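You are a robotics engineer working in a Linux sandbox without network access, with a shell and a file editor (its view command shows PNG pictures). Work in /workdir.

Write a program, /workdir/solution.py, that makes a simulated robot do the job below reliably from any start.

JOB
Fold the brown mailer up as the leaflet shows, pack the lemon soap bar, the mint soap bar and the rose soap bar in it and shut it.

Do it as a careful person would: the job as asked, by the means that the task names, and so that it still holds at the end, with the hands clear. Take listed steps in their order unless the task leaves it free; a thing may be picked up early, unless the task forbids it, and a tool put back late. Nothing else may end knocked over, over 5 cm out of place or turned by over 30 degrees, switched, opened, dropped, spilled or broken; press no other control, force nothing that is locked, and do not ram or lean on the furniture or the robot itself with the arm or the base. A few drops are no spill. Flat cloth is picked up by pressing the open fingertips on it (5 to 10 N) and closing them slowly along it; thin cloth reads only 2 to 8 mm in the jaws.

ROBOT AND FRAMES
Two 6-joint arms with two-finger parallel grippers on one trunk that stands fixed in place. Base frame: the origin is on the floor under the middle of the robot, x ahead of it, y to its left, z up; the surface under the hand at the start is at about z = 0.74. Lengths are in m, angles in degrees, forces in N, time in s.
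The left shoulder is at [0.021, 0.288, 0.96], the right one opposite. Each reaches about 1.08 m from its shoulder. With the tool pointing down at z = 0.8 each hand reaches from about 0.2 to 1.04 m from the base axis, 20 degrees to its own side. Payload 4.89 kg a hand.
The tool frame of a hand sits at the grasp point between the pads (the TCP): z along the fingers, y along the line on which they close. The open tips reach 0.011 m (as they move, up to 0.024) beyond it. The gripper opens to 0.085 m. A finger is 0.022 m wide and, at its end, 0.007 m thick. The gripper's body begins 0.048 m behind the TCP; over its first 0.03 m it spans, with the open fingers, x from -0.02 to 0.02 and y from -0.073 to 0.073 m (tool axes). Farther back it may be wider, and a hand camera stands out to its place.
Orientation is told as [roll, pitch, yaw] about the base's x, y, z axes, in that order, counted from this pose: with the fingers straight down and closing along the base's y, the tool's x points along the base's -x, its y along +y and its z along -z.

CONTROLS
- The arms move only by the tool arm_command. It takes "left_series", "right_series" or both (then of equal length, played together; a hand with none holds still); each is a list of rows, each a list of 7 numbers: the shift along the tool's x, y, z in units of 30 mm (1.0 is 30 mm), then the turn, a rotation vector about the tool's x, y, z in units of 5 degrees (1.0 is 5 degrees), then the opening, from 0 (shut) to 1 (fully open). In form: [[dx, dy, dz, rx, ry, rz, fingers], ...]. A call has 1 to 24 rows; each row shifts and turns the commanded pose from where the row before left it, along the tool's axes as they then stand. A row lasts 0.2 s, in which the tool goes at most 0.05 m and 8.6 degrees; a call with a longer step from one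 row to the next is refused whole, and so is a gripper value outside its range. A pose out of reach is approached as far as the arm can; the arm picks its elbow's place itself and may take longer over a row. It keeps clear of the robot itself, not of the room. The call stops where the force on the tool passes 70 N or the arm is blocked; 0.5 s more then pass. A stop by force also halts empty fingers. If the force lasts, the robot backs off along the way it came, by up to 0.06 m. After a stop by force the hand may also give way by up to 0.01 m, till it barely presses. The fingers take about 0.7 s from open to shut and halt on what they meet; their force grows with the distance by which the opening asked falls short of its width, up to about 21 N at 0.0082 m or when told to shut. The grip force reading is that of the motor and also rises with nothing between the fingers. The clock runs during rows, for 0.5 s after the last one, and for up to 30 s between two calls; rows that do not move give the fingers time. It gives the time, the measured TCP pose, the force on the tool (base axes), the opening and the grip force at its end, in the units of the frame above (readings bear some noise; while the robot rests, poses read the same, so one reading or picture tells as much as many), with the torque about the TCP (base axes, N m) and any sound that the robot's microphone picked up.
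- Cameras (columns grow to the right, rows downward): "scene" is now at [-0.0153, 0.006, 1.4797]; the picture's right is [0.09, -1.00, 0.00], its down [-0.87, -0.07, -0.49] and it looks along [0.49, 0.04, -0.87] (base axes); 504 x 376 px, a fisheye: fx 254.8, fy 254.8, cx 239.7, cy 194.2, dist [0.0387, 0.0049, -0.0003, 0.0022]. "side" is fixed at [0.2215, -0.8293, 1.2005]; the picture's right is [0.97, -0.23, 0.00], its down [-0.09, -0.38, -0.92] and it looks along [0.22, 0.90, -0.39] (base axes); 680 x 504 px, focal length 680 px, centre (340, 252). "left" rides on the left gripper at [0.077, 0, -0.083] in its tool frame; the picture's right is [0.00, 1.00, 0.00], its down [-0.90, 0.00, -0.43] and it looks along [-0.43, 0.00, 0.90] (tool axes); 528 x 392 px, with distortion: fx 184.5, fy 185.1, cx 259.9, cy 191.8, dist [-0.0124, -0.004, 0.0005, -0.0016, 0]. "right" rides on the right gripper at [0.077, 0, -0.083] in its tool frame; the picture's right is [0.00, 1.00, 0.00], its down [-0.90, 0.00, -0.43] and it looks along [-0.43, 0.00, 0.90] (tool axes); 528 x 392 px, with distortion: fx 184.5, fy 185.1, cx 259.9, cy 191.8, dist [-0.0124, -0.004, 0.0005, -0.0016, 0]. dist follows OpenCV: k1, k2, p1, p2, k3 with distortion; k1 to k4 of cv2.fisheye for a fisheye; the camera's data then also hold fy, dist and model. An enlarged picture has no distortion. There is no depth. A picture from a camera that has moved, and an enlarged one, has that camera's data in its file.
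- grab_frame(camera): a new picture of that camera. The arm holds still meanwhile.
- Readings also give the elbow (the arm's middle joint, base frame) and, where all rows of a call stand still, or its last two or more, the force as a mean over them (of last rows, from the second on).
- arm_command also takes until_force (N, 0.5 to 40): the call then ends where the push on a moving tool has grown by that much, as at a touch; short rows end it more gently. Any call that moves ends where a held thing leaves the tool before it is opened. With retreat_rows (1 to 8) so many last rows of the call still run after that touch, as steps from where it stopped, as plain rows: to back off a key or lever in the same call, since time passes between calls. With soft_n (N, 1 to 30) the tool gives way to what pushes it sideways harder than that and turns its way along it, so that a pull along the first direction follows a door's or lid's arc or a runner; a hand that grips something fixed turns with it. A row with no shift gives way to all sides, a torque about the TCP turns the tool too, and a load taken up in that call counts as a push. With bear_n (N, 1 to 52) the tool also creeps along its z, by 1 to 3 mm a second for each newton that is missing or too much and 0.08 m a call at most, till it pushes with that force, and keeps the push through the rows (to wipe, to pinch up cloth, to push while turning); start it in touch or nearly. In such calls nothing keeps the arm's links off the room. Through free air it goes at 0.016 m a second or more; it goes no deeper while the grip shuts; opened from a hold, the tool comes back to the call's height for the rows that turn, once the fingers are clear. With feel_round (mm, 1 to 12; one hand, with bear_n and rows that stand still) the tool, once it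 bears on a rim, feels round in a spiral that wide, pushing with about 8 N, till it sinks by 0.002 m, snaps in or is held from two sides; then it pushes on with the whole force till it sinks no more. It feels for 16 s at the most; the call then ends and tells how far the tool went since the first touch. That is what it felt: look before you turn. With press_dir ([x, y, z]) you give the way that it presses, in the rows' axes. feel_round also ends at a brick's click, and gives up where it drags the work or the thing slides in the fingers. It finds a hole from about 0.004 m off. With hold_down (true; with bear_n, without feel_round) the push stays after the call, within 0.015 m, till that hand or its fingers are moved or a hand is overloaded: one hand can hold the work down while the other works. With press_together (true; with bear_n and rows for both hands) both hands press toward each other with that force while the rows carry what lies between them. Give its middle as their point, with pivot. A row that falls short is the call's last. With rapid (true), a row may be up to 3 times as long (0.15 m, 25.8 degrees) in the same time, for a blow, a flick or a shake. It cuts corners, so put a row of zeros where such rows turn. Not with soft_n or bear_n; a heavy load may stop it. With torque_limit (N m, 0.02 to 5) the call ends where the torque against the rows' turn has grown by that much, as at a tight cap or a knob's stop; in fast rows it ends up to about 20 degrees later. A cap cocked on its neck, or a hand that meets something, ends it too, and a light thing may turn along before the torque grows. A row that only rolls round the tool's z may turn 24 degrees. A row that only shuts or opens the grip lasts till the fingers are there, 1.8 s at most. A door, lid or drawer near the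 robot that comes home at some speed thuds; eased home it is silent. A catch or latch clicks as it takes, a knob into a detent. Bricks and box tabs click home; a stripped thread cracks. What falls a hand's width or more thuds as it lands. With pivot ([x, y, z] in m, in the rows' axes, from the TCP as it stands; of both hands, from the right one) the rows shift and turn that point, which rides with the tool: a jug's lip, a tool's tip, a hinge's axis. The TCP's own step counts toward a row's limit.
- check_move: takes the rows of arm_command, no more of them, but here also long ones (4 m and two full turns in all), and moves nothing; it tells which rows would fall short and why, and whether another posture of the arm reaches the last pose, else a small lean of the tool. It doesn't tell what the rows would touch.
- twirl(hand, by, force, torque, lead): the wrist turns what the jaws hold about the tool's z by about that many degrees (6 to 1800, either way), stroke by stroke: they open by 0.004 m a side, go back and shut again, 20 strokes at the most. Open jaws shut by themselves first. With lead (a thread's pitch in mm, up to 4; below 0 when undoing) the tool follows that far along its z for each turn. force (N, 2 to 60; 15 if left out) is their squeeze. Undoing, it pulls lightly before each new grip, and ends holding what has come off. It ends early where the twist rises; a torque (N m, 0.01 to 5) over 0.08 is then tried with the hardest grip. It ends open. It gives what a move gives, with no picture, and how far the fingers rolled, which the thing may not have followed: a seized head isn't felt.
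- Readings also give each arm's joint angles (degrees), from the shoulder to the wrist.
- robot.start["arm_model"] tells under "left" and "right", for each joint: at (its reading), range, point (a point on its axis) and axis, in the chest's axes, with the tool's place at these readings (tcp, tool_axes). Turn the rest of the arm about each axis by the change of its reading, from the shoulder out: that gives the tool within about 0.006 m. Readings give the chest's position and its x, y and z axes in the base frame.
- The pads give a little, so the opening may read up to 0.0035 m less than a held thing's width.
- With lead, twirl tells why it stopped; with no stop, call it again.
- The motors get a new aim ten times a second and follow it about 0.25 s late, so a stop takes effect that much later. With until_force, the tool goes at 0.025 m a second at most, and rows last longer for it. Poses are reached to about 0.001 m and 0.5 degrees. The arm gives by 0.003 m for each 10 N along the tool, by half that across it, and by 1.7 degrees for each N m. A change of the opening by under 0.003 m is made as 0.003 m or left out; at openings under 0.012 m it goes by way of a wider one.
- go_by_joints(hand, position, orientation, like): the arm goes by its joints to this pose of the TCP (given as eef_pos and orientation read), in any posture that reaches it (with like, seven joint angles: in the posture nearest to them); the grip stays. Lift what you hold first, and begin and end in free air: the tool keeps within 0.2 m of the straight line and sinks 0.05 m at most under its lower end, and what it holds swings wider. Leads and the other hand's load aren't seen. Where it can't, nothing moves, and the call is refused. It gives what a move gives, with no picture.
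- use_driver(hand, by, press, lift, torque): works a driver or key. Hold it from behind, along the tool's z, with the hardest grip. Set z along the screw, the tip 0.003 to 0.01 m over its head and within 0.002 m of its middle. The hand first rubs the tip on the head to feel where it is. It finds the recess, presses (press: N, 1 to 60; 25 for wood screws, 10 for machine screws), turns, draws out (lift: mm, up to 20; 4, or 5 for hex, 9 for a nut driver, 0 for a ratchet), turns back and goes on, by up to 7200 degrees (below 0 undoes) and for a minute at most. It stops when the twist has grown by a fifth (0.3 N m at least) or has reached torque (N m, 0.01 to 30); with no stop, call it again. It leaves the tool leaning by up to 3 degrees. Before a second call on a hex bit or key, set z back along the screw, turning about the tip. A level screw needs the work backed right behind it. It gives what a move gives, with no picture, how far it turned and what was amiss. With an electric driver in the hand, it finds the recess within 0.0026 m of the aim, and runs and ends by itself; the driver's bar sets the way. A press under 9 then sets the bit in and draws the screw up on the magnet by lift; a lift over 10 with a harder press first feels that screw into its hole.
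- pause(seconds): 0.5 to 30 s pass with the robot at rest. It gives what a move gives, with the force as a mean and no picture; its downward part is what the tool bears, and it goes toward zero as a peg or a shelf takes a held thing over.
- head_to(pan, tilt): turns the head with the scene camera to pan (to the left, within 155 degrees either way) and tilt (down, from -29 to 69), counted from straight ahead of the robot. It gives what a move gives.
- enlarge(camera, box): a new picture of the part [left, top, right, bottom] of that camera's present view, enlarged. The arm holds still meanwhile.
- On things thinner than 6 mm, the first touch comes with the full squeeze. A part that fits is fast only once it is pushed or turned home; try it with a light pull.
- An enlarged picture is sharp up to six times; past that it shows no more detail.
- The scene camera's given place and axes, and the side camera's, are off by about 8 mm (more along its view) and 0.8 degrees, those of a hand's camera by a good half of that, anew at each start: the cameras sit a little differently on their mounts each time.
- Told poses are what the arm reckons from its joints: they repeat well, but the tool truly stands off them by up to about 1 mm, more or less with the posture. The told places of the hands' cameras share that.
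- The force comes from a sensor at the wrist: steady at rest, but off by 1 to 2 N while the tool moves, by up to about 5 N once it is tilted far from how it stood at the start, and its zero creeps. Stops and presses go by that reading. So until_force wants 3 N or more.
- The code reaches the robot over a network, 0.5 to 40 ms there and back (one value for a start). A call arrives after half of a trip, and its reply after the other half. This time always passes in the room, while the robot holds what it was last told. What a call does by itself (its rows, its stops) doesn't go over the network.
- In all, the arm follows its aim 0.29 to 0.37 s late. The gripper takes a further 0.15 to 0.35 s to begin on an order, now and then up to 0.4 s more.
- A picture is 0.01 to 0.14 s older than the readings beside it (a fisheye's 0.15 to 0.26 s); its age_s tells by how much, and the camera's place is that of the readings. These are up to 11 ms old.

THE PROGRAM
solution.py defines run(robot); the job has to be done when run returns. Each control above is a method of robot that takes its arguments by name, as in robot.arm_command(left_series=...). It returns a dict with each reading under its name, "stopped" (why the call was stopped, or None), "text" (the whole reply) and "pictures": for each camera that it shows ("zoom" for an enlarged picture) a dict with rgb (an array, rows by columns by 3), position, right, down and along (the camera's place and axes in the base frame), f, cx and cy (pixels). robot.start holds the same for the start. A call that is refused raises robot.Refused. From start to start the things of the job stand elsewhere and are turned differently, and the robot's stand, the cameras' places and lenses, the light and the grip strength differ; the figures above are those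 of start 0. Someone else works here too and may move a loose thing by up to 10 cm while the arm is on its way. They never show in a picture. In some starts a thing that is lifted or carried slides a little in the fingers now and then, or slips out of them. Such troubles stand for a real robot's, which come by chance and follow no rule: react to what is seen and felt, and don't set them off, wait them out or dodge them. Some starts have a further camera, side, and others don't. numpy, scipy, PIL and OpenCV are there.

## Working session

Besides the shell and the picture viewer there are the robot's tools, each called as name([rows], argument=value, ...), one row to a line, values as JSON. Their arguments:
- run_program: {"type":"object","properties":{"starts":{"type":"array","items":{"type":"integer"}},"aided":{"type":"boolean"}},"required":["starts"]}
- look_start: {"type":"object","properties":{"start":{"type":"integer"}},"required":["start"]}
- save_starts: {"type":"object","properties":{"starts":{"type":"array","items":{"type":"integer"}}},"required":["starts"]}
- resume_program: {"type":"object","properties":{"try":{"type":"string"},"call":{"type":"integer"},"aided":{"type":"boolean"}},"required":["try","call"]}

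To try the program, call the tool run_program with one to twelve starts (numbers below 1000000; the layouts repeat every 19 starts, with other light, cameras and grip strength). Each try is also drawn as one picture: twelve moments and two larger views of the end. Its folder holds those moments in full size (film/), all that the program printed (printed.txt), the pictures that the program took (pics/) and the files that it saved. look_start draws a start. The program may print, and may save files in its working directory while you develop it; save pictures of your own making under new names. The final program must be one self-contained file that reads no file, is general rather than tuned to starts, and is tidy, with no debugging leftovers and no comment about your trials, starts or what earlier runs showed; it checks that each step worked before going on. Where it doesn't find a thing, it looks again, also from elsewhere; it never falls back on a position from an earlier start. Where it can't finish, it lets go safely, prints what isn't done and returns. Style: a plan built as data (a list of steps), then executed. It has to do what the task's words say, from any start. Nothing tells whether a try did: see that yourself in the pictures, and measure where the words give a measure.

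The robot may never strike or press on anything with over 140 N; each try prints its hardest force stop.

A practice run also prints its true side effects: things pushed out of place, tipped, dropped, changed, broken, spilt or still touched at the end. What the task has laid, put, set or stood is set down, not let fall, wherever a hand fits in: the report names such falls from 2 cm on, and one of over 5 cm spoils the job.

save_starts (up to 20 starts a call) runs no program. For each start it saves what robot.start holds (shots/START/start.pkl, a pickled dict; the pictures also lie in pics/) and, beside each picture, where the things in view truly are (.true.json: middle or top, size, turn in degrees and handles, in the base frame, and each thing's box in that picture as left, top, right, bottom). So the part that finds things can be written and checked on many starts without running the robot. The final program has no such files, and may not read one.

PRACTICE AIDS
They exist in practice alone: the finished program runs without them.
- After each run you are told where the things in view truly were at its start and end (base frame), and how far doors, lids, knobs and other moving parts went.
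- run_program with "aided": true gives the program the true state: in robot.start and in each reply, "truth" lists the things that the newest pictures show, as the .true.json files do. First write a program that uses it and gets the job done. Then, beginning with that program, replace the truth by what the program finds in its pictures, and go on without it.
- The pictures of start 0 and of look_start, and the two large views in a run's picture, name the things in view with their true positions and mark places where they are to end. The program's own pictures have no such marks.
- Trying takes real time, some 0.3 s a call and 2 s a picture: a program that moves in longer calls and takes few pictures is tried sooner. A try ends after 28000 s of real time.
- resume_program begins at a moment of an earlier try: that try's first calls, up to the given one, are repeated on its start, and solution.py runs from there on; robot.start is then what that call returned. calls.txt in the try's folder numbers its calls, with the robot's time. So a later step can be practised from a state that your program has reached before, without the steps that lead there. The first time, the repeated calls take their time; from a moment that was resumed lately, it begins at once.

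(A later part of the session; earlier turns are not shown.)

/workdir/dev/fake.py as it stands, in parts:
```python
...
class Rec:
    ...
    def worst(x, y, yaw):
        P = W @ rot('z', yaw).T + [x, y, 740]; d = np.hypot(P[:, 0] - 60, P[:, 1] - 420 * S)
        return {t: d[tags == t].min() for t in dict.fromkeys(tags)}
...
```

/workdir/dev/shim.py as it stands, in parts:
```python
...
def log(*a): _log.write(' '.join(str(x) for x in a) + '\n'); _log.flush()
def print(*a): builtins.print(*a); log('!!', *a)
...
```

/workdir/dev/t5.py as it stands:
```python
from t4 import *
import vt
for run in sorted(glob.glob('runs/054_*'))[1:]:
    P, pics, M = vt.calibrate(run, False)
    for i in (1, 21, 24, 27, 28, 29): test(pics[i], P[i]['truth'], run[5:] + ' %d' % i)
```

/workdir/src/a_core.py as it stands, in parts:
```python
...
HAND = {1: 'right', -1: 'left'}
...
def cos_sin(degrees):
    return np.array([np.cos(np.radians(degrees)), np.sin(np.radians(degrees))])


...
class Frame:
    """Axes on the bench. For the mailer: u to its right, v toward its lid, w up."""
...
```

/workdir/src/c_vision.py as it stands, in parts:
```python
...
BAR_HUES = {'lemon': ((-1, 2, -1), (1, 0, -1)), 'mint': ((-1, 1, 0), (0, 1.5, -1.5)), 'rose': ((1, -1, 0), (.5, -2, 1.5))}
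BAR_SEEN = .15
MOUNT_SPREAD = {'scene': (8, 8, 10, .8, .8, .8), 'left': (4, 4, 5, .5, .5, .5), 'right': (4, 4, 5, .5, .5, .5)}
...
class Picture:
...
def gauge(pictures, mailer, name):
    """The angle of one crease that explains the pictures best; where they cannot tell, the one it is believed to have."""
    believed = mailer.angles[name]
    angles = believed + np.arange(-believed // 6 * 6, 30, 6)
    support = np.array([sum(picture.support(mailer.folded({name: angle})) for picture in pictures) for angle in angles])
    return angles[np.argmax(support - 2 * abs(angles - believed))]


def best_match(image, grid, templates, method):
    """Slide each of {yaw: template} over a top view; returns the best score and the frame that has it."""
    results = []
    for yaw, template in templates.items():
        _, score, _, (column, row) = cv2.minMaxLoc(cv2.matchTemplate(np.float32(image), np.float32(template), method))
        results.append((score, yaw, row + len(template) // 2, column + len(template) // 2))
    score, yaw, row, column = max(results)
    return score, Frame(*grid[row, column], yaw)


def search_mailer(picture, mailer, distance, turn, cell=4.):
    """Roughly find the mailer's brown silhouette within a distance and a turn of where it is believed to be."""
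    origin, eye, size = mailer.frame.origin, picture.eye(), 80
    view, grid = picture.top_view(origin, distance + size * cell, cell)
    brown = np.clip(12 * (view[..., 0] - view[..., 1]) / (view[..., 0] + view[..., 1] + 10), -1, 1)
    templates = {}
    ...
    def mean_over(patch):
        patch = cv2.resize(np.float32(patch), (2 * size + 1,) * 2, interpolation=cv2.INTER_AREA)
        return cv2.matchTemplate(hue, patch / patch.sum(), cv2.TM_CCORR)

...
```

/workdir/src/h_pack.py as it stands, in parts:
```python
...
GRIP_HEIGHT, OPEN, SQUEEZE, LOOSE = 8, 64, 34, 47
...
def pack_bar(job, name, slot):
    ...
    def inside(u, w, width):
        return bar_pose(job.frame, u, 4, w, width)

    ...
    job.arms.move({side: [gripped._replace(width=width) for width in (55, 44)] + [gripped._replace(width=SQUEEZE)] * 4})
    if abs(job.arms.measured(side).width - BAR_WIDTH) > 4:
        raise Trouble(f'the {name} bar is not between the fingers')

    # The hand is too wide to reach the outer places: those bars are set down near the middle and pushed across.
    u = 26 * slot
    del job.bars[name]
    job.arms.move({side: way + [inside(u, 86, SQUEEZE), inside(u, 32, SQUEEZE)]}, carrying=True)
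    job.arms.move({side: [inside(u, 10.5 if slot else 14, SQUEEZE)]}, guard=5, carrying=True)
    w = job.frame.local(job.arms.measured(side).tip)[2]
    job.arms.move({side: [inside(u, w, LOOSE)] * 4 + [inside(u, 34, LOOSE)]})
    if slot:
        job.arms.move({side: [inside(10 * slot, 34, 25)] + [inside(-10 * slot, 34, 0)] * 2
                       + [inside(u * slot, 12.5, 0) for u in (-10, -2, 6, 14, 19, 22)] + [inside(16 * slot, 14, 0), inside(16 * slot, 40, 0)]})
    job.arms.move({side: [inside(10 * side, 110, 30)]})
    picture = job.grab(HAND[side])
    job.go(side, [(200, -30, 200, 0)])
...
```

```bash
cd /workdir && python3 - <<'E'
s=open('src/c_vision.py').read()
a=s.index("    results = []\n    for yaw in np.arange(-180, 0, 3.):")
s=s[:a]+'''    results = []
    for yaw in np.arange(-180, 0, 3.):
        c, s = cos_sin(yaw)
        u, v = c * x + s * y, c * y - s * x
        sleeve, label = (abs(u) < 21) & (abs(v) < 21), (abs(u) < 18) & (abs(v) < 13)
        bands = np.min([mean_over(sleeve & (v * end > 13) & (u * side > 0)) for side in HAND for end in HAND], axis=0)
        contrast = bands - np.maximum(mean_over(label), mean_over((abs(u) < 18) & (abs(abs(v) - 28) < 5)))
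        likeness = mean_over(sleeve & ~label) - mean_over(label | ~sleeve & (abs(u) < 27) & (abs(v) < 28))
        _, best, _, (column, row) = cv2.minMaxLoc(likeness + 5 * np.minimum(contrast, BAR_SEEN))
        results.append((best, contrast[row, column], yaw, row + size, column + size))
    _, contrast, yaw, row, column = max(results)
    return contrast, Frame(*grid[row, column], yaw)
'''
s=s.replace("BAR_SEEN = .15","BAR_SEEN = .07").replace("5 * np.minimum(contrast, BAR_SEEN)","5 * np.minimum(contrast, 1.3 * BAR_SEEN)")
open('src/c_vision.py','w').write(s)
E
python3 dev/t4.py runs/056_start7/v{031,032,041,205,215,220,230,235,245,260}.pkl; python3 dev/t5.py
```

```text
056_start7/v031.pkl s | l 0.02     false    | m 0.35  2.1 -0.5  1 | r 0.30  1.1 -1.5 -2 0.6s
056_start7/v032.pkl s | l 0.26  3.3  2.9  0 | m 0.02     false    | r -0.00     false    0.6s
056_start7/v041.pkl s | l 0.03     false    | m 0.34  2.3 -1.1  1 | r 0.28 -0.7 -2.1 -2 0.6s
056_start7/v205.pkl l | l 0.24  1.6  0.2  0 | m 0.01     false    | r 0.00     false    0.7s
056_start7/v215.pkl l | l 0.18  0.2  0.7  1 | m 0.00     false    | r 0.00     false    0.7s
056_start7/v220.pkl r | l 0.02     false    | m 0.31  1.8  0.3  1 | r 0.29  0.8  0.3  1 0.7s
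056_start7/v230.pkl r | l 0.16  0.3  0.2  1 | m 0.29  0.3  1.2  2 | r 0.00     false    0.7s
056_start7/v235.pkl r | l 0.01     false    | m 0.00     false    | r 0.27  1.0  0.2  1 0.7s
056_start7/v245.pkl r | l 0.17  1.3  1.2  1 | m 0.29  0.3  0.2  2 | r 0.30  1.3  1.2 -1 0.7s
056_start7/v260.pkl s | l 0.23  1.1  0.8 -1 | m 0.41  1.1  0.8  0 | r 0.36  1.1 -0.2  3 0.6s
054_start8 1 | l 0.26  1.3 -0.9 -1 | m 0.35  1.3  1.1 -2 | r 0.31 -0.7  0.1  1 0.6s
054_start8 21 | l 0.28  1.0 -0.6 -1 | m 0.01     false    | r 0.00     false    0.7s
054_start8 24 | l 0.01     false    | m 0.32  2.2 -0.3  1 | r 0.25 -3.8 -0.3 -2 0.6s
054_start8 27 | l 0.01     false    | m 0.01     false    | r 0.34  1.9 -1.4  1 0.7s
054_start8 28 | l 0.09  1.1  1.9  4 | m 0.24  1.1 -0.1 -1 | r 0.24  1.1 -0.1  0 0.6s
054_start8 29 | l 0.24  2.0 -1.0  1 | m 0.33  1.0  1.0  4 | r 0.33 -0.0 -1.0  0 0.6s
054_start9 1 | l 0.24  1.7 -1.0  1 | m 0.31  1.7  0.0  2 | r 0.25 -0.3  3.0  0 0.6s
054_start9 21 | l 0.20  0.6  0.9  1 | m 0.01     false    | r 0.00     false    0.6s
054_start9 24 | l 0.02     false    | m 0.34  1.8 -0.7 -1 | r 0.00     false    0.6s
054_start9 27 | l 0.01     false    | m 0.01     false    | r 0.31  1.5  0.5  0 0.6s
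054_start9 28 | l 0.12  1.5 -0.4  2 | m 0.21  1.5 -0.4 -3 | r 0.24  1.5 -0.4  1 0.6s
054_start9 29 | l 0.23  0.1 -0.8  0 | m 0.26  2.1  1.2  0 | r 0.26  2.1 -0.8  1 0.5s
```

```bash
cd /workdir && python3 - <<'E'
s=open('src/c_vision.py').read()
s=s.replace('''    """The angle of one crease that explains the pictures best; where they cannot tell, the one it is believed to have."""
    believed = mailer.angles[name]
    angles = believed + np.arange(-believed // 6 * 6, 30, 6)
''','''    """How far one crease is seen to be bent, up to the angle that it is believed to have, which wins a tie."""
    believed = mailer.angles[name]
    angles = np.arange(believed, -6, -6)
''')
open('src/c_vision.py','w').write(s)
s=open('src/h_pack.py').read()
s=s.replace("inside(u, 10.5 if slot else 14, SQUEEZE)","inside(u, 8.5 if slot else 14, SQUEEZE)")
open('src/h_pack.py','w').write(s)
E
cat > dev/s <<'E'
#!/usr/bin/env python3
"""short report on the last n runs"""
import sys, glob, re
n = int(sys.argv[1]) if len(sys.argv) > 1 else 1
last = sorted({d.split('/')[-1][:3] for d in glob.glob('/workdir/runs/*')})[-n:]
for d in sorted(glob.glob('/workdir/runs/*')):
    if d.split('/')[-1][:3] not in last: continue
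    try: L = open(d + '/log.txt').read().split('\n')
    except OSError: print(d, 'no log'); continue
    print('#####', d[9:]); step = ''; worst = [0, 0]; share = 1; fmax = (0, ''); gs = []; clicks = 0
    for i, l in enumerate(L):
        if l.startswith('=='): step = l.split()[1]
        elif l.startswith(('!!', 'ALL', 'END', 'Trace', '  File')) or 'Error' in l: print(step, l[:200])
        elif l.startswith('  next'): print(step, l)
        elif l.startswith('  fit'):
            if step != '0': share = min(share, float(l.split()[3]))
            m = re.search(r'err \[(.*?)\]', l)
            if m and step != '0': e = [float(x) for x in m.group(1).split()]; worst = [max(worst[0], abs(e[0]), abs(e[1])), max(worst[1], abs(e[2]))]
        elif l.startswith('  gauge'): gs.append(re.search(r' (-?\d+)( |$)', l).group(1))
        elif 'heard' in l:
            if 'click' in l: clicks += 1
            else: print(step, l)
        elif l.startswith('   (') and 'left the tool' not in l and step != '0': print(step, l)
        for m in re.finditer(r'F (\S+)', l):
            f = max(abs(float(x)) for x in m.group(1).split(','))
            if f > fmax[0]: fmax = (f, step)
    print('  worst err', worst, 'share', share, 'fmax', fmax, 'clicks', clicks, 'gauges', ' '.join(gs))
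E
chmod +x dev/s; dev/s; dev/build
```

```text
##### runs/056_start7
1   next [370.   0. -90.] cost now 3273 z 740.2
1   next None cost now 219 z 740.2
14    (241 stopped in row 1 (right hand): the force on the tool changed by as much as )
18 ALL BW=89 FW=88 L=90 LBE=89 LFE=89 LIW=87 LLW=89 LOW=90 LWT=92 RBE=90 RFE=90 RIW=93 RLW=88 ROW=90 RWT=88 TF=90
18 END 681.6
  worst err [1.2, 0.5] share 0.73 fmax (38.0, '2') clicks 2 gauges 106 76 88 87 97 93 97 89 90 90 88 88 43 90
```

run_program(starts=[13,18,1,6,4,10], aided=true)

```text
start 13: the program ran to its end; ended at 567 s after 271 calls; force stops 6, the hardest at 101 N; side effects: none; picture: runs/057_start13/film.png
truly, at the start (base frame, m): brown mailer middle [0.41, 0.016, 0.741], turned 26.0 degrees; lemon soap bar middle [0.557, 0.284, 0.748], turned 141.0 degrees; brown mailer inside top [0.408, 0.019, 0.743], turned 26.0 degrees; mint soap bar middle [0.576, -0.167, 0.748], turned 154.0 degrees; rose soap bar middle [0.377, -0.224, 0.748], turned -70.0 degrees; filter housing middle [0.565, -0.353, 0.789], turned -90.0 degrees; silt cartridge middle [0.56, -0.435, 0.783], turned -90.0 degrees; filter housing middle [0.475, -0.353, 0.789], turned -90.0 degrees; soap parcel leaflet middle [0.738, 0.106, 0.873], turned -85.0 degrees; mineral cartridge middle [0.48, -0.435, 0.783], turned -90.0 degrees; blue button middle [0.52, 0.38, 0.747], turned -90.0 degrees; filter housing middle [0.385, -0.353, 0.789], turned -90.0 degrees; brown mailer right inner wall middle [0.583, 0.102, 0.741], turned to -0.0 degrees (shut 90.0, open 0.0); brown mailer right wall top middle [0.553, 0.087, 0.741], turned to -0.0 degrees (shut 90.0, open 0.0); red ringed valve middle [0.45, 0.38, 0.774],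 turned -90.0 degrees; carbon cartridge middle [0.4, -0.435, 0.783], turned -90.0 degrees
truly, at the end (base frame, m): brown mailer middle [0.383, -0.039, 0.741], turned -92.0 degrees; lemon soap bar middle [0.557, 0.284, 0.748], turned 141.0 degrees; brown mailer inside top [0.387, -0.039, 0.743], turned -92.0 degrees; mint soap bar middle [0.566, -0.189, 0.748], turned 175.0 degrees; rose soap bar middle [0.36, -0.235, 0.748], turned -53.0 degrees; filter housing middle [0.385, -0.353, 0.789], turned -90.0 degrees; filter housing middle [0.475, -0.353, 0.789], turned -90.0 degrees; brown mailer right lid wing middle [0.436, -0.146, 0.854], turned to -0.7 degrees (shut 90.0, open 0.0); red ringed valve middle [0.45, 0.38, 0.774], turned -90.0 degrees; carbon cartridge middle [0.4, -0.435, 0.783], turned -90.0 degrees; mineral cartridge middle [0.48, -0.435, 0.783], turned -90.0 degrees; filter housing middle [0.565, -0.353, 0.789], turned -90.0 degrees; blue ringed valve middle [0.45, 0.438, 0.774], turned -90.0 degrees; spout ring middle [0.367, 0.405, 0.746], turned -90.0 degrees; blue button middle [0.52, 0.38, 0.747], turned -90.0 degrees; brown mailer right wall top middle [0.381, -0.129, 0.805], turned to 83.0 degrees (shut 90.0, open 0.0)
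truly, parts that move: brown mailer right inner wall turns from 90 (shut) to 0 (open) degrees: -0 at the start, -0 to 126.1 on the way, 96.2 at the end; brown mailer right wall top turns from 90 (shut) to 0 (open) degrees: -0 at the start, -0.4 to 91.8 on the way, 83 at the end; brown mailer right lid wing turns from 90 (shut) to 0 (open) degrees: 0 at the start, -0.7 to 0.3 on the way, -0.7 at the end; brown mailer back wall turns from 90 (shut) to 0 (open) degrees: -0 at the start, -0.1 to 147.2 on the way, 87.8 at the end; brown mailer left back ear turns from 90 (shut) to 0 (open) degrees: 0 at the start, -26.2 to 157.7 on the way, 89.2 at the end; brown mailer lid turns from 90 (shut) to 0 (open) degrees: -0 at the start, -3.3 to 6 on the way, -1.9 at the end; brown mailer right back ear turns from 90 (shut) to 0 (open) degrees: 0 at the start, -26.2 to 157.1 on the way, 89.4 at the end; brown mailer left outer wall turns from 90 (shut) to 0 (open) degrees: -0 at the start, -0 to 90.5 on the way, 90 at the end
Trouble while trying to make room round the blank: stopped in row 8 (left hand): the force on the tool passed its limit at 70 N (the readings are from after the stop)
Trouble while trying to make room round the blank: stopped in row 13 (left hand): the force on the tool passed its limit at 70 N (the readings are from after the stop)
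Trouble while trying to fold the left side wall up and roll it in: stopped in row 5 (right hand): the force on the tool passed its limit at 70 N (the readings are from after the stop)
Trouble while recovering: stopped in row 3 (left hand): the force on the tool passed its limit at 95 N (the readings are from after the stop)
Trouble while trying to fold the left side wall up and roll it in: stopped in row 3 (right hand): the force on the tool passed its limit at 92 N (the readings are from after the stop)
Trouble while recovering: stopped in row 3 (right hand): the force on the tool passed its limit at 101 N (the readings are from after the stop)
Trouble while recovering: the mailer is not seen in the shape that it should have
Trouble while trying to fold the left side wall up and roll it in: something is in the way of the holding hand
Not done: fold the left side wall up and roll it in

start 18: the program ran to its end; ended at 559 s after 238 calls; force stops 2, the hardest at 70 N; side effects: parcel left side is still touched; parcel left inner is still touched; picture: runs/057_start18/film.png
truly, at the start (base frame, m): brown mailer middle [0.337, 0.144, 0.741], turned -112.0 degrees; lemon soap bar middle [0.556, 0.312, 0.748], turned -155.0 degrees; brown mailer inside top [0.341, 0.143, 0.743], turned -112.0 degrees; mint soap bar middle [0.525, -0.083, 0.748], turned 61.0 degrees; rose soap bar middle [0.339, -0.131, 0.748], turned -61.0 degrees; red button middle [0.52, 0.438, 0.747], turned -90.0 degrees; blue ringed valve middle [0.45, 0.438, 0.774], turned -90.0 degrees; blue button middle [0.52, 0.38, 0.747], turned -90.0 degrees; red ringed valve middle [0.45, 0.38, 0.774], turned -90.0 degrees; valve collar middle [0.355, 0.485, 0.754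], turned -90.0 degrees; spout ring middle [0.367, 0.405, 0.746], turned -90.0 degrees; mixer tap leaflet middle [0.734, 0.63, 0.873], turned -90.0 degrees; brown mailer left inner wall middle [0.411, 0.323, 0.741], turned to -0.0 degrees (shut 90.0, open 0.0); valve collar middle [0.355, 0.56, 0.754], turned -90.0 degrees; brown mailer left wall top middle [0.398, 0.292, 0.741], turned to -0.0 degrees (shut 90.0, open 0.0); brown mailer right lid wing middle [0.449, -0.016, 0.741], turned to 0.0 degrees (shut 90.0, open 0.0)
truly, at the end (base frame, m): brown mailer middle [0.366, 0.136, 0.741], turned -106.0 degrees; lemon soap bar middle [0.556, 0.312, 0.748], turned -155.0 degrees; brown mailer inside top [0.37, 0.135, 0.743], turned -106.0 degrees; mint soap bar middle [0.527, -0.084, 0.748], turned 58.0 degrees; rose soap bar middle [0.339, -0.131, 0.748], turned -61.0 degrees; brown mailer left wall top middle [0.391, 0.225, 0.808], turned to 18.3 degrees (shut 90.0, open 0.0); brown mailer left inner wall middle [0.388, 0.211, 0.783], turned to 137.1 degrees (shut 90.0, open 0.0); brown mailer left outer wall middle [0.392, 0.226, 0.773], turned to 90.4 degrees (shut 90.0, open 0.0); brown mailer left back ear middle [0.419, 0.215, 0.772], turned to 90.0 degrees (shut 90.0, open 0.0); brown mailer left front ear middle [0.363, 0.231, 0.771], turned to 90.0 degrees (shut 90.0, open 0.0); brown mailer left lid wing middle [0.446, 0.223, 0.854], turned to 0.4 degrees (shut 90.0, open 0.0); brown mailer back wall middle [0.416, 0.122, 0.773], turned to 88.7 degrees (shut 90.0, open 0.0); brown mailer front wall middle [0.317, 0.151, 0.773], turned to 90.6 degrees (shut 90.0, open 0.0); brown mailer lid middle [0.417, 0.122, 0.854], turned to 1.4 degrees (shut 90.0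, open 0.0); brown mailer tuck flap middle [0.417, 0.122, 0.932], turned to -1.5 degrees (shut 90.0, open 0.0); brown mailer right inner wall middle [0.342, 0.053, 0.774], turned to 88.4 degrees (shut 90.0, open 0.0)
truly, parts that move: brown mailer left inner wall turns from 90 (shut) to 0 (open) degrees: -0 at the start, -0 to 138.9 on the way, 137.1 at the end; brown mailer left wall top turns from 90 (shut) to 0 (open) degrees: -0 at the start, -0.4 to 19.2 on the way, 18.3 at the end; brown mailer right lid wing turns from 90 (shut) to 0 (open) degrees: 0 at the start, 0 to 0.4 on the way, 0.3 at the end; brown mailer left outer wall turns from 90 (shut) to 0 (open) degrees: -0 at the start, -0.1 to 90.4 on the way, 90.4 at the end; brown mailer back wall turns from 90 (shut) to 0 (open) degrees: -0 at the start, -0 to 147.5 on the way, 88.7 at the end; brown mailer right back ear turns from 90 (shut) to 0 (open) degrees: 0 at the start, -27.1 to 156.3 on the way, 89.4 at the end; brown mailer front wall turns from 90 (shut) to 0 (open) degrees: 0 at the start, 0 to 151.3 on the way, 90.6 at the end; brown mailer left back ear turns from 90 (shut) to 0 (open) degrees: 0 at the start, -27.1 to 157.2 on the way, 90 at the end
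Trouble while trying to fold the front wall up: stopped in row 9 (left hand): the force on the tool passed its limit at 70 N (the readings are from after the stop)
Trouble while trying to fold the front wall up: stopped in row 9 (left hand): the force on the tool passed its limit at 70 N (the readings are from after the stop)
Trouble while trying to fold the left side wall up and roll it in: a pose is out of reach
Trouble while recovering: a pose is out of reach
Trouble while trying to fold the left side wall up and roll it in: a pose is out of reach
Trouble while recovering: a pose is out of reach
Trouble while trying to fold the left side wall up and roll it in: something is in the way of the holding hand
Trouble while recovering: a pose is out of reach
Not done: fold the left side wall up and roll it in

start 1: the program ran to its end; ended at 493 s after 226 calls; force stops 1, the hardest at 70 N; side effects: none; picture: runs/057_start1/film.png
truly, at the start (base frame, m): brown mailer middle [0.311, -0.013, 0.741], turned -103.0 degrees; lemon soap bar middle [0.591, 0.251, 0.748], turned 127.0 degrees; brown mailer inside top [0.315, -0.014, 0.743], turned -103.0 degrees; mint soap bar middle [0.36, -0.231, 0.748], turned 160.0 degrees; rose soap bar middle [0.688, -0.286, 0.748], turned -93.0 degrees; soap parcel leaflet middle [0.773, 0.0, 0.873], turned -88.0 degrees; blue button middle [0.52, 0.28, 0.747], turned -90.0 degrees; filter housing middle [0.565, -0.453, 0.789], turned -90.0 degrees; brown mailer left lid wing middle [0.495, 0.054, 0.741], turned to 0.0 degrees (shut 90.0, open 0.0); red button middle [0.52, 0.338, 0.747], turned -90.0 degrees; red ringed valve middle [0.45, 0.28, 0.774], turned -90.0 degrees; filter housing middle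 [0.475, -0.453, 0.789], turned -90.0 degrees; blue ringed valve middle [0.45, 0.338, 0.774], turned -90.0 degrees; brown mailer left back ear middle [0.416, 0.079, 0.741], turned to 0.0 degrees (shut 90.0, open 0.0); brown mailer tuck flap middle [0.547, -0.066, 0.741], turned to -0.0 degrees (shut 90.0, open 0.0); silt cartridge middle [0.56, -0.535, 0.783], turned -90.0 degrees
truly, at the end (base frame, m): brown mailer middle [0.359, 0.026, 0.741], turned -104.0 degrees; lemon soap bar middle [0.591, 0.251, 0.748], turned 127.0 degrees; brown mailer inside top [0.363, 0.025, 0.743], turned -104.0 degrees; mint soap bar middle [0.373, -0.236, 0.748], turned 144.0 degrees; rose soap bar middle [0.688, -0.286, 0.748], turned -93.0 degrees; blue ringed valve middle [0.45, 0.338, 0.774], turned -90.0 degrees; red ringed valve middle [0.45, 0.28, 0.774], turned -90.0 degrees; filter housing middle [0.385, -0.453, 0.789], turned -90.0 degrees; filter housing middle [0.475, -0.453, 0.789], turned -90.0 degrees; spout ring middle [0.367, 0.305, 0.746], turned -90.0 degrees; valve collar middle [0.355, 0.385, 0.754], turned -90.0 degrees; brown mailer left lid wing middle [0.443, 0.114, 0.854], turned to -0.4 degrees (shut 90.0, open 0.0); red button middle [0.52, 0.338, 0.747], turned -90.0 degrees; blue button middle [0.52, 0.28, 0.747], turned -90.0 degrees; brown mailer left inner wall middle [0.406, 0.214, 0.742], turned to 0.1 degrees (shut 90.0, open 0.0); brown mailer right lid wing middle [0.392, -0.09, 0.854], turned to 0.3 degrees (shut 90.0, open 0.0)
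truly, parts that move: brown mailer left lid wing turns from 90 (shut) to 0 (open) degrees: 0 at the start, -0.7 to 0.3 on the way, -0.4 at the end; brown mailer left back ear turns from 90 (shut) to 0 (open) degrees: 0 at the start, -27 to 155.5 on the way, 91.9 at the end; brown mailer tuck flap turns from 90 (shut) to 0 (open) degrees: -0 at the start, -50.2 to 89.8 on the way, -1.6 at the end; brown mailer left inner wall turns from 90 (shut) to 0 (open) degrees: -0 at the start, -0 to 0.2 on the way, 0.1 at the end; brown mailer back wall turns from 90 (shut) to 0 (open) degrees: -0 at the start, -0 to 147.4 on the way, 85.5 at the end; brown mailer lid turns from 90 (shut) to 0 (open) degrees: -0 at the start, -0.9 to 6.2 on the way, 0 at the end; brown mailer right back ear turns from 90 (shut) to 0 (open) degrees: 0 at the start, -27 to 157.9 on the way, 91.7 at the end; brown mailer right outer wall turns from 90 (shut) to 0 (open) degrees: -0 at the start, -0.1 to 90.4 on the way, 21 at the end
Trouble while trying to fold the right side wall up and roll it in: stopped in row 5 (left hand): the force on the tool passed its limit at 70 N (the readings are from after the stop)
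Trouble while trying to fold the right side wall up and roll it in: the right outer wall stands at 24 degrees instead of 90
Trouble while trying to fold the right side wall up and roll it in: the right outer wall stands at 18 degrees instead of 90
Not done: fold the right side wall up and roll it in

start 6: the program ran to its end; ended at 569 s after 268 calls; force stops 1, the hardest at 70 N; side effects: none; picture: runs/057_start6/film.png
truly, at the start (base frame, m): brown mailer middle [0.309, -0.052, 0.741], turned -78.0 degrees; lemon soap bar middle [0.509, 0.186, 0.748], turned 135.0 degrees; brown mailer inside top [0.313, -0.051, 0.743], turned -78.0 degrees; mint soap bar middle [0.564, -0.347, 0.748], turned -62.0 degrees; rose soap bar middle [0.513, -0.198, 0.748], turned -113.0 degrees; filter housing middle [0.565, -0.453, 0.789], turned -90.0 degrees; filter housing middle [0.475, -0.453, 0.789], turned -90.0 degrees; silt cartridge middle [0.56, -0.535, 0.783], turned -90.0 degrees; mineral cartridge middle [0.48, -0.535, 0.783], turned -90.0 degrees; brown mailer left lid wing middle [0.447, 0.086, 0.741], turned to 0.0 degrees (shut 90.0, open 0.0); red ringed valve middle [0.45, 0.28, 0.774], turned -90.0 degrees; blue button middle [0.52, 0.28, 0.747], turned -90.0 degrees; filter housing middle [0.385, -0.453, 0.789], turned -90.0 degrees; brown mailer tuck flap middle [0.546, 0.0, 0.741], turned to -0.0 degrees (shut 90.0, open 0.0); carbon cartridge middle [0.4, -0.535, 0.783], turned -90.0 degrees; blue ringed valve middle [0.45, 0.338, 0.774], turned -90.0 degrees
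truly, at the end (base frame, m): brown mailer middle [0.342, -0.035, 0.741], turned -93.0 degrees; lemon soap bar middle [0.352, 0.018, 0.751], turned -98.0 degrees; brown mailer inside top [0.346, -0.035, 0.743], turned -93.0 degrees; mint soap bar middle [0.343, -0.088, 0.751], turned -90.0 degrees; rose soap bar middle [0.418, -0.184, 0.748], turned -107.0 degrees; blue ringed valve middle [0.45, 0.338, 0.774], turned -90.0 degrees; red ringed valve middle [0.45, 0.28, 0.774], turned -90.0 degrees; brown mailer right lid wing middle [0.384, -0.143, 0.854], turned to 1.5 degrees (shut 90.0, open 0.0); filter housing middle [0.385, -0.453, 0.789], turned -90.0 degrees; filter housing middle [0.475, -0.453, 0.789], turned -90.0 degrees; spout ring middle [0.367, 0.305, 0.746], turned -90.0 degrees; valve collar middle [0.355, 0.385, 0.754], turned -90.0 degrees; red button middle [0.52, 0.338, 0.747], turned -90.0 degrees; blue button middle [0.52, 0.28, 0.747], turned -90.0 degrees; filter housing middle [0.565, -0.453, 0.789], turned -90.0 degrees; valve collar middle [0.355, 0.46, 0.754], turned -90.0 degrees
truly, parts that move: brown mailer left lid wing turns from 90 (shut) to 0 (open) degrees: 0 at the start, 0 to 5.4 on the way, 5.4 at the end; brown mailer tuck flap turns from 90 (shut) to 0 (open) degrees: -0 at the start, -50.1 to 89.6 on the way, -1.3 at the end; brown mailer right inner wall turns from 90 (shut) to 0 (open) degrees: -0 at the start, -0 to 127.9 on the way, 90.7 at the end; brown mailer back wall turns from 90 (shut) to 0 (open) degrees: -0 at the start, -0 to 147.5 on the way, 90.4 at the end; brown mailer left back ear turns from 90 (shut) to 0 (open) degrees: 0 at the start, -27 to 138.2 on the way, 89.4 at the end; brown mailer lid turns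 from 90 (shut) to 0 (open) degrees: -0 at the start, -0 to 6.4 on the way, 1.3 at the end; brown mailer left outer wall turns from 90 (shut) to 0 (open) degrees: -0 at the start, -0.1 to 90.4 on the way, 89.6 at the end; brown mailer front wall turns from 90 (shut) to 0 (open) degrees: 0 at the start, 0 to 148.4 on the way, 89.4 at the end
Trouble while trying to make room round the blank: stopped in row 8 (left hand): the force on the tool passed its limit at 70 N (the readings are from after the stop)
Trouble while trying to pack the rose soap bar: the rose bar is not between the fingers
Trouble while trying to pack the rose soap bar: the fingers do not get round the rose bar
Trouble while trying to pack the rose soap bar: the fingers do not get round the rose bar
Not done: pack the rose soap bar

start 4: the program ran to its end; ended at 191 s after 91 calls; force stops 0; side effects: none; picture: runs/057_start4/film.png
truly, at the start (base frame, m): brown mailer middle [0.363, 0.05, 0.741], turned -74.0 degrees; lemon soap bar middle [0.64, 0.225, 0.748], turned 0.0 degrees; brown mailer inside top [0.367, 0.051, 0.743], turned -74.0 degrees; mint soap bar middle [0.515, -0.118, 0.748], turned 145.0 degrees; rose soap bar middle [0.641, -0.025, 0.748], turned 5.0 degrees; blue button middle [0.57, 0.38, 0.747], turned -90.0 degrees; red button middle [0.57, 0.438, 0.747], turned -90.0 degrees; red ringed valve middle [0.5, 0.38, 0.774], turned -90.0 degrees; blue ringed valve middle [0.5, 0.438, 0.774], turned -90.0 degrees; filter housing middle [0.525, -0.353, 0.789], turned -90.0 degrees; filter housing middle [0.615, -0.353, 0.789], turned -90.0 degrees; filter housing middle [0.435, -0.353, 0.789], turned -90.0 degrees; mixer tap leaflet middle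 [0.784, 0.63, 0.873], turned -90.0 degrees; brown mailer right inner wall middle [0.416, -0.137, 0.741], turned to -0.0 degrees (shut 90.0, open 0.0); brown mailer right wall top middle [0.407, -0.104, 0.741], turned to -0.0 degrees (shut 90.0, open 0.0); brown mailer right back ear middle [0.472, -0.036, 0.741], turned to 0.0 degrees (shut 90.0, open 0.0)
truly, at the end (base frame, m): brown mailer middle [0.384, 0.061, 0.742], turned -83.0 degrees; lemon soap bar middle [0.64, 0.225, 0.748], turned 0.0 degrees; brown mailer inside top [0.388, 0.062, 0.743], turned -83.0 degrees; mint soap bar middle [0.515, -0.118, 0.748], turned 145.0 degrees; rose soap bar middle [0.641, -0.025, 0.748], turned 5.0 degrees; filter housing middle [0.435, -0.353, 0.789], turned -90.0 degrees; filter housing middle [0.525, -0.353, 0.789], turned -90.0 degrees; carbon cartridge middle [0.45, -0.435, 0.783], turned -90.0 degrees; red ringed valve middle [0.5, 0.38, 0.774], turned -90.0 degrees; mineral cartridge middle [0.53, -0.435, 0.783], turned -90.0 degrees; spout ring middle [0.417, 0.405, 0.746], turned -90.0 degrees; brown mailer left inner wall middle [0.361, 0.253, 0.742], turned to 0.2 degrees (shut 90.0, open 0.0); blue ringed valve middle [0.5, 0.438, 0.774], turned -90.0 degrees; brown mailer left wall top middle [0.365, 0.22, 0.742], turned to -0.2 degrees (shut 90.0, open 0.0); filter housing middle [0.615, -0.353, 0.789], turned -90.0 degrees; brown mailer left back ear middle [0.451, 0.183, 0.742], turned to 0.1 degrees (shut 90.0, open 0.0)
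truly, parts that move: brown mailer right inner wall turns from 90 (shut) to 0 (open) degrees: -0 at the start, -0 to 0.5 on the way, 0.4 at the end; brown mailer right wall top turns from 90 (shut) to 0 (open) degrees: -0 at the start, -0.4 to -0 on the way, -0.4 at the end; brown mailer right back ear turns from 90 (shut) to 0 (open) degrees: 0 at the start, 0 to 0.2 on the way, 0.2 at the end; brown mailer left inner wall turns from 90 (shut) to 0 (open) degrees: -0 at the start, -0 to 0.2 on the way, 0.2 at the end; brown mailer left back ear turns from 90 (shut) to 0 (open) degrees: 0 at the start, 0 to 0.1 on the way, 0.1 at the end; brown mailer left lid wing turns from 90 (shut) to 0 (open) degrees: 0 at the start, 0 to 0.2 on the way, 0.2 at the end; brown mailer back wall turns from 90 (shut) to 0 (open) degrees: -0 at the start, -0.1 to 0.3 on the way, -0.1 at the end; brown mailer lid turns from 90 (shut) to 0 (open) degrees: -0 at the start, -0 to 0.1 on the way, 0 at the end
Trouble while trying to raise the back wall and the lid: the tuck flap is not between the fingers
Trouble while trying to raise the back wall and the lid: something is in the way of the holding hand
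Trouble while trying to raise the back wall and the lid: the tuck flap is not between the fingers
Not done: raise the back wall and the lid

start 10: the program ran to its end; ended at 144 s after 73 calls; force stops 3, the hardest at 70 N; side effects: none; picture: runs/057_start10/film.png
truly, at the start (base frame, m): brown mailer middle [0.423, 0.16, 0.741], turned -79.0 degrees; lemon soap bar middle [0.667, 0.362, 0.748], turned -83.0 degrees; brown mailer inside top [0.427, 0.161, 0.743], turned -79.0 degrees; mint soap bar middle [0.638, -0.159, 0.748], turned -54.0 degrees; rose soap bar middle [0.664, 0.032, 0.748], turned -51.0 degrees; red ringed valve middle [0.55, 0.43, 0.774], turned -90.0 degrees; blue ringed valve middle [0.55, 0.488, 0.774], turned -90.0 degrees; blue button middle [0.62, 0.43, 0.747], turned -90.0 degrees; spout ring middle [0.467, 0.455, 0.746], turned -90.0 degrees; red button middle [0.62, 0.488, 0.747], turned -90.0 degrees; valve collar middle [0.455, 0.535, 0.754], turned -90.0 degrees; brown mailer right inner wall middle [0.461, -0.03, 0.741], turned to -0.0 degrees (shut 90.0, open 0.0); brown mailer right wall top middle [0.455, 0.004, 0.741], turned to -0.0 degrees (shut 90.0, open 0.0); brown mailer right back ear middle [0.525, 0.066, 0.741], turned to 0.0 degrees (shut 90.0, open 0.0); brown mailer right outer wall middle [0.448, 0.038, 0.741], turned to -0.0 degrees (shut 90.0, open 0.0); brown mailer right lid wing middle [0.605, 0.09, 0.741], turned to 0.0 degrees (shut 90.0, open 0.0)
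truly, at the end (base frame, m): brown mailer middle [0.426, 0.154, 0.742], turned -87.0 degrees; lemon soap bar middle [0.667, 0.362, 0.748], turned -83.0 degrees; brown mailer inside top [0.43, 0.154, 0.743], turned -87.0 degrees; mint soap bar middle [0.638, -0.159, 0.748], turned -54.0 degrees; rose soap bar middle [0.664, 0.032, 0.748], turned -51.0 degrees; filter housing middle [0.485, -0.303, 0.789], turned -90.0 degrees; carbon cartridge middle [0.5, -0.385, 0.783], turned -90.0 degrees; brown mailer left wall top middle [0.417, 0.314, 0.742], turned to -0.2 degrees (shut 90.0, open 0.0); brown mailer left inner wall middle [0.416, 0.348, 0.742], turned to 0.2 degrees (shut 90.0, open 0.0); brown mailer left outer wall middle [0.419, 0.279, 0.742], turned to 0.1 degrees (shut 90.0, open 0.0); filter housing middle [0.575, -0.303, 0.789], turned -90.0 degrees; brown mailer left back ear middle [0.502, 0.271, 0.742], turned to 0.0 degrees (shut 90.0, open 0.0); brown mailer left front ear middle [0.339, 0.262, 0.742], turned to 0.0 degrees (shut 90.0, open 0.0); mineral cartridge middle [0.58, -0.385, 0.783], turned -90.0 degrees; spout ring middle [0.467, 0.455, 0.746], turned -90.0 degrees; red ringed valve middle [0.55, 0.43, 0.774], turned -90.0 degrees
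truly, parts that move: brown mailer right inner wall turns from 90 (shut) to 0 (open) degrees: -0 at the start, -0 to 0.3 on the way, 0.2 at the end; brown mailer right wall top turns from 90 (shut) to 0 (open) degrees: -0 at the start, -0.3 to -0 on the way, -0.2 at the end; brown mailer right back ear turns from 90 (shut) to 0 (open) degrees: 0 at the start, 0 to 0 on the way, 0 at the end; brown mailer right outer wall turns from 90 (shut) to 0 (open) degrees: -0 at the start, -0 to -0 on the way, 0 at the end; brown mailer right lid wing turns from 90 (shut) to 0 (open) degrees: 0 at the start, 0 to 0 on the way, 0 at the end; brown mailer left wall top turns from 90 (shut) to 0 (open) degrees: -0 at the start, -0.3 to -0 on the way, -0.2 at the end; brown mailer left outer wall turns from 90 (shut) to 0 (open) degrees: -0 at the start, -0 to 0.1 on the way, 0.1 at the end; brown mailer left inner wall turns from 90 (shut) to 0 (open) degrees: -0 at the start, -0 to 0.4 on the way, 0.2 at the end
Trouble while trying to fold the front wall up: stopped in row 9 (left hand): the force on the tool passed its limit at 70 N (the readings are from after the stop)
Trouble while trying to fold the front wall up: stopped in row 9 (left hand): the force on the tool passed its limit at 70 N (the readings are from after the stop)
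Trouble while trying to fold the front wall up: stopped in row 9 (left hand): the force on the tool passed its limit at 70 N (the readings are from after the stop)
Not done: fold the front wall up
```

```bash
cd /workdir && dev/s
```

```text
##### runs/057_start1
1   next [ 370.   40. -100.] cost now 13293 z 740.0
1   next None cost now 453 z 740.0
10    (170 stopped in row 5 (left hand): the force on the tool passed its limit at 70 )
10 !! Trouble while trying to fold the right side wall up and roll it in: stopped in row 5 (left hand): the force on the tool passed its limit at 70 N (the readings are from after the stop)
10 !! Trouble while trying to fold the right side wall up and roll it in: the right outer wall stands at 24 degrees instead of 90
10 !! Trouble while trying to fold the right side wall up and roll it in: the right outer wall stands at 18 degrees instead of 90
10 !! Not done: fold the right side wall up and roll it in
10 ALL BW=85 FW=90 LBE=92 LFE=91 RBE=94 RFE=92 RIW=60 ROW=21 RWT=16
10 END 493.4
  worst err [1.1, 0.6] share 0.57 fmax (46.0, '10') clicks 0 gauges 88 76 88 87 97 87 97 89 24 18
##### runs/057_start10
1   next [420. 150. -90.] cost now 672 z 740.0
1   next None cost now 49 z 740.0
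2    (49 stopped in row 9 (left hand): the force on the tool passed its limit at 70 )
2 !! Trouble while trying to fold the front wall up: stopped in row 9 (left hand): the force on the tool passed its limit at 70 N (the readings are from after the stop)
2    (59 stopped in row 9 (left hand): the force on the tool passed its limit at 70 )
2 !! Trouble while trying to fold the front wall up: stopped in row 9 (left hand): the force on the tool passed its limit at 70 N (the readings are from after the stop)
2    (69 stopped in row 9 (left hand): the force on the tool passed its limit at 70 )
2 !! Trouble while trying to fold the front wall up: stopped in row 9 (left hand): the force on the tool passed its limit at 70 N (the readings are from after the stop)
2 !! Not done: fold the front wall up
2 ALL 
2 END 144.4
  worst err [1.0, 0.2] share 0.86 fmax (35.0, '2') clicks 0 gauges 
##### runs/057_start13
1   next [408.7   4.3  -4.1] cost now 4803 z 740.4
1   next [392.6  14.4 -32. ] cost now 17292 z 740.4
1   next [361.9  30.  -62.2] cost now 44667 z 740.4
1   next [340.  40. -95.] cost now 31848 z 740.4
1    (64 stopped in row 8 (left hand): the force on the tool passed its limit at 70 )
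1 !! Trouble while trying to make room round the blank: stopped in row 8 (left hand): the force on the tool passed its limit at 70 N (the readings are from after the stop)
1   next [340.  40. -95.] cost now 16564 z 740.4
1    (72 stopped in row 13 (left hand): the force on the tool passed its limit at 70)
1 !! Trouble while trying to make room round the blank: stopped in row 13 (left hand): the force on the tool passed its limit at 70 N (the readings are from after the stop)
1   next [340.  40. -95.] cost now 7564 z 740.4
1   next [340.  40. -95.] cost now 1410 z 740.4
1   next None cost now 446 z 740.4
11    (244 stopped in row 5 (right hand): the force on the tool passed its limit at 70)
11 !! Trouble while trying to fold the left side wall up and roll it in: stopped in row 5 (right hand): the force on the tool passed its limit at 70 N (the readings are from after the stop)
11    (247 stopped in row 3 (left hand): the force on the tool passed its limit at 95 )
11 !! Trouble while recovering: stopped in row 3 (left hand): the force on the tool passed its limit at 95 N (the readings are from after the stop)
11    (252 stopped in row 3 (right hand): the force on the tool passed its limit at 92)
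11 !! Trouble while trying to fold the left side wall up and roll it in: stopped in row 3 (right hand): the force on the tool passed its limit at 92 N (the readings are from after the stop)
11    (253 stopped in row 3 (right hand): the force on the tool passed its limit at 10)
11 !! Trouble while recovering: stopped in row 3 (right hand): the force on the tool passed its limit at 101 N (the readings are from after the stop)
11 !! Trouble while recovering: the mailer is not seen in the shape that it should have
11    (265 stopped in row 1 (right hand): the force on the tool changed by as much as )
11 !! Trouble while trying to fold the left side wall up and roll it in: something is in the way of the holding hand
11    (266 heard: thud)
11 !! Not done: fold the left side wall up and roll it in
11 ALL BW=88 FW=88 L=-2 LBE=90 LFE=89 LIW=129 LOW=90 LWT=37 RBE=90 RFE=91 RIW=96 ROW=90 RWT=83 TF=47
11 END 566.6
  worst err [111.3, 4.3] share 0.11 fmax (35.0, '10') clicks 1 gauges 88 76 88 87 97 87 97 89 90
##### runs/057_start18
1   next [ 360.  130. -105.] cost now 7745 z 739.5
1   next [ 360.  130. -105.] cost now 2907 z 739.5
1   next None cost now 2347 z 739.5
2    (58 stopped in row 9 (left hand): the force on the tool passed its limit at 70 )
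2 !! Trouble while trying to fold the front wall up: stopped in row 9 (left hand): the force on the tool passed its limit at 70 N (the readings are from after the stop)
2    (68 stopped in row 9 (left hand): the force on the tool passed its limit at 70 )
2 !! Trouble while trying to fold the front wall up: stopped in row 9 (left hand): the force on the tool passed its limit at 70 N (the readings are from after the stop)
11    (222 left hand out of reach, approached as far as the arm can: row 3 (row 3: the arm would meet the robot's body; short by 0.)
11 !! Trouble while trying to fold the left side wall up and roll it in: a pose is out of reach
11    (224 left hand out of reach, approached as far as the arm can: row 4 (row 4: the arm would meet the robot's body; short by 0.)
11 !! Trouble while recovering: a pose is out of reach
11    (230 left hand out of reach, approached as far as the arm can: row 1 (row 1: the arm would meet the robot's body; short by 0.)
11 !! Trouble while trying to fold the left side wall up and roll it in: a pose is out of reach
11    (232 left hand out of reach, approached as far as the arm can: row 4 (row 4: the arm would meet the robot's body; short by 0.)
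11 !! Trouble while recovering: a pose is out of reach
11    (235 stopped in row 1 (right hand): the force on the tool changed by as much as )
11 !! Trouble while trying to fold the left side wall up and roll it in: something is in the way of the holding hand
11    (237 left hand out of reach, approached as far as the arm can: row 4 (row 4: the arm would meet the robot's body; short by 0.)
11 !! Trouble while recovering: a pose is out of reach
11 !! Not done: fold the left side wall up and roll it in
11 ALL BW=88 FW=92 LBE=90 LFE=90 LIW=137 LOW=90 LWT=18 RBE=90 RFE=90 RIW=88 ROW=90 RWT=92
11 END 558.7
  worst err [1.9, 0.9] share 0.54 fmax (38.0, '11') clicks 1 gauges 88 76 88 87 97 87 97 89 90
##### runs/057_start4
1   next [390.  80. -85.] cost now 5912 z 740.2
1   next None cost now 220 z 740.2
3 !! Trouble while trying to raise the back wall and the lid: the tuck flap is not between the fingers
3    (74 stopped in row 1 (right hand): the force on the tool changed by as much as )
3 !! Trouble while trying to raise the back wall and the lid: something is in the way of the holding hand
3 !! Trouble while trying to raise the back wall and the lid: the tuck flap is not between the fingers
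3 !! Not done: raise the back wall and the lid
3 ALL FW=88 LFE=-13 RFE=-13
3 END 190.9
  worst err [0.8, 0.3] share 0.85 fmax (32.0, '2') clicks 0 gauges 88
##### runs/057_start6
1   next [340. -30. -85.] cost now 5640 z 740.2
1    (37 stopped in row 8 (left hand): the force on the tool passed its limit at 70 )
1 !! Trouble while trying to make room round the blank: stopped in row 8 (left hand): the force on the tool passed its limit at 70 N (the readings are from after the stop)
1   next [340. -30. -85.] cost now 448 z 740.2
1   next None cost now 5 z 740.2
13    (232 stopped in row 1 (right hand): the force on the tool changed by as much as )
14 !! Trouble while trying to pack the rose soap bar: the rose bar is not between the fingers
14    (257 stopped in row 1 (right hand): the force on the tool changed by as much as )
14 !! Trouble while trying to pack the rose soap bar: the fingers do not get round the rose bar
14    (265 stopped in row 1 (right hand): the force on the tool changed by as much as )
14 !! Trouble while trying to pack the rose soap bar: the fingers do not get round the rose bar
14 !! Not done: pack the rose soap bar
14 ALL BW=90 FW=89 L=1 LBE=89 LFE=89 LIW=92 LLW=5 LOW=90 LWT=88 RBE=90 RFE=90 RIW=91 RLW=3 ROW=90 RWT=89
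14 END 568.7
  worst err [1.1, 0.5] share 0.7 fmax (37.0, '2') clicks 2 gauges 88 76 88 81 97 87 97 89 90 90
```

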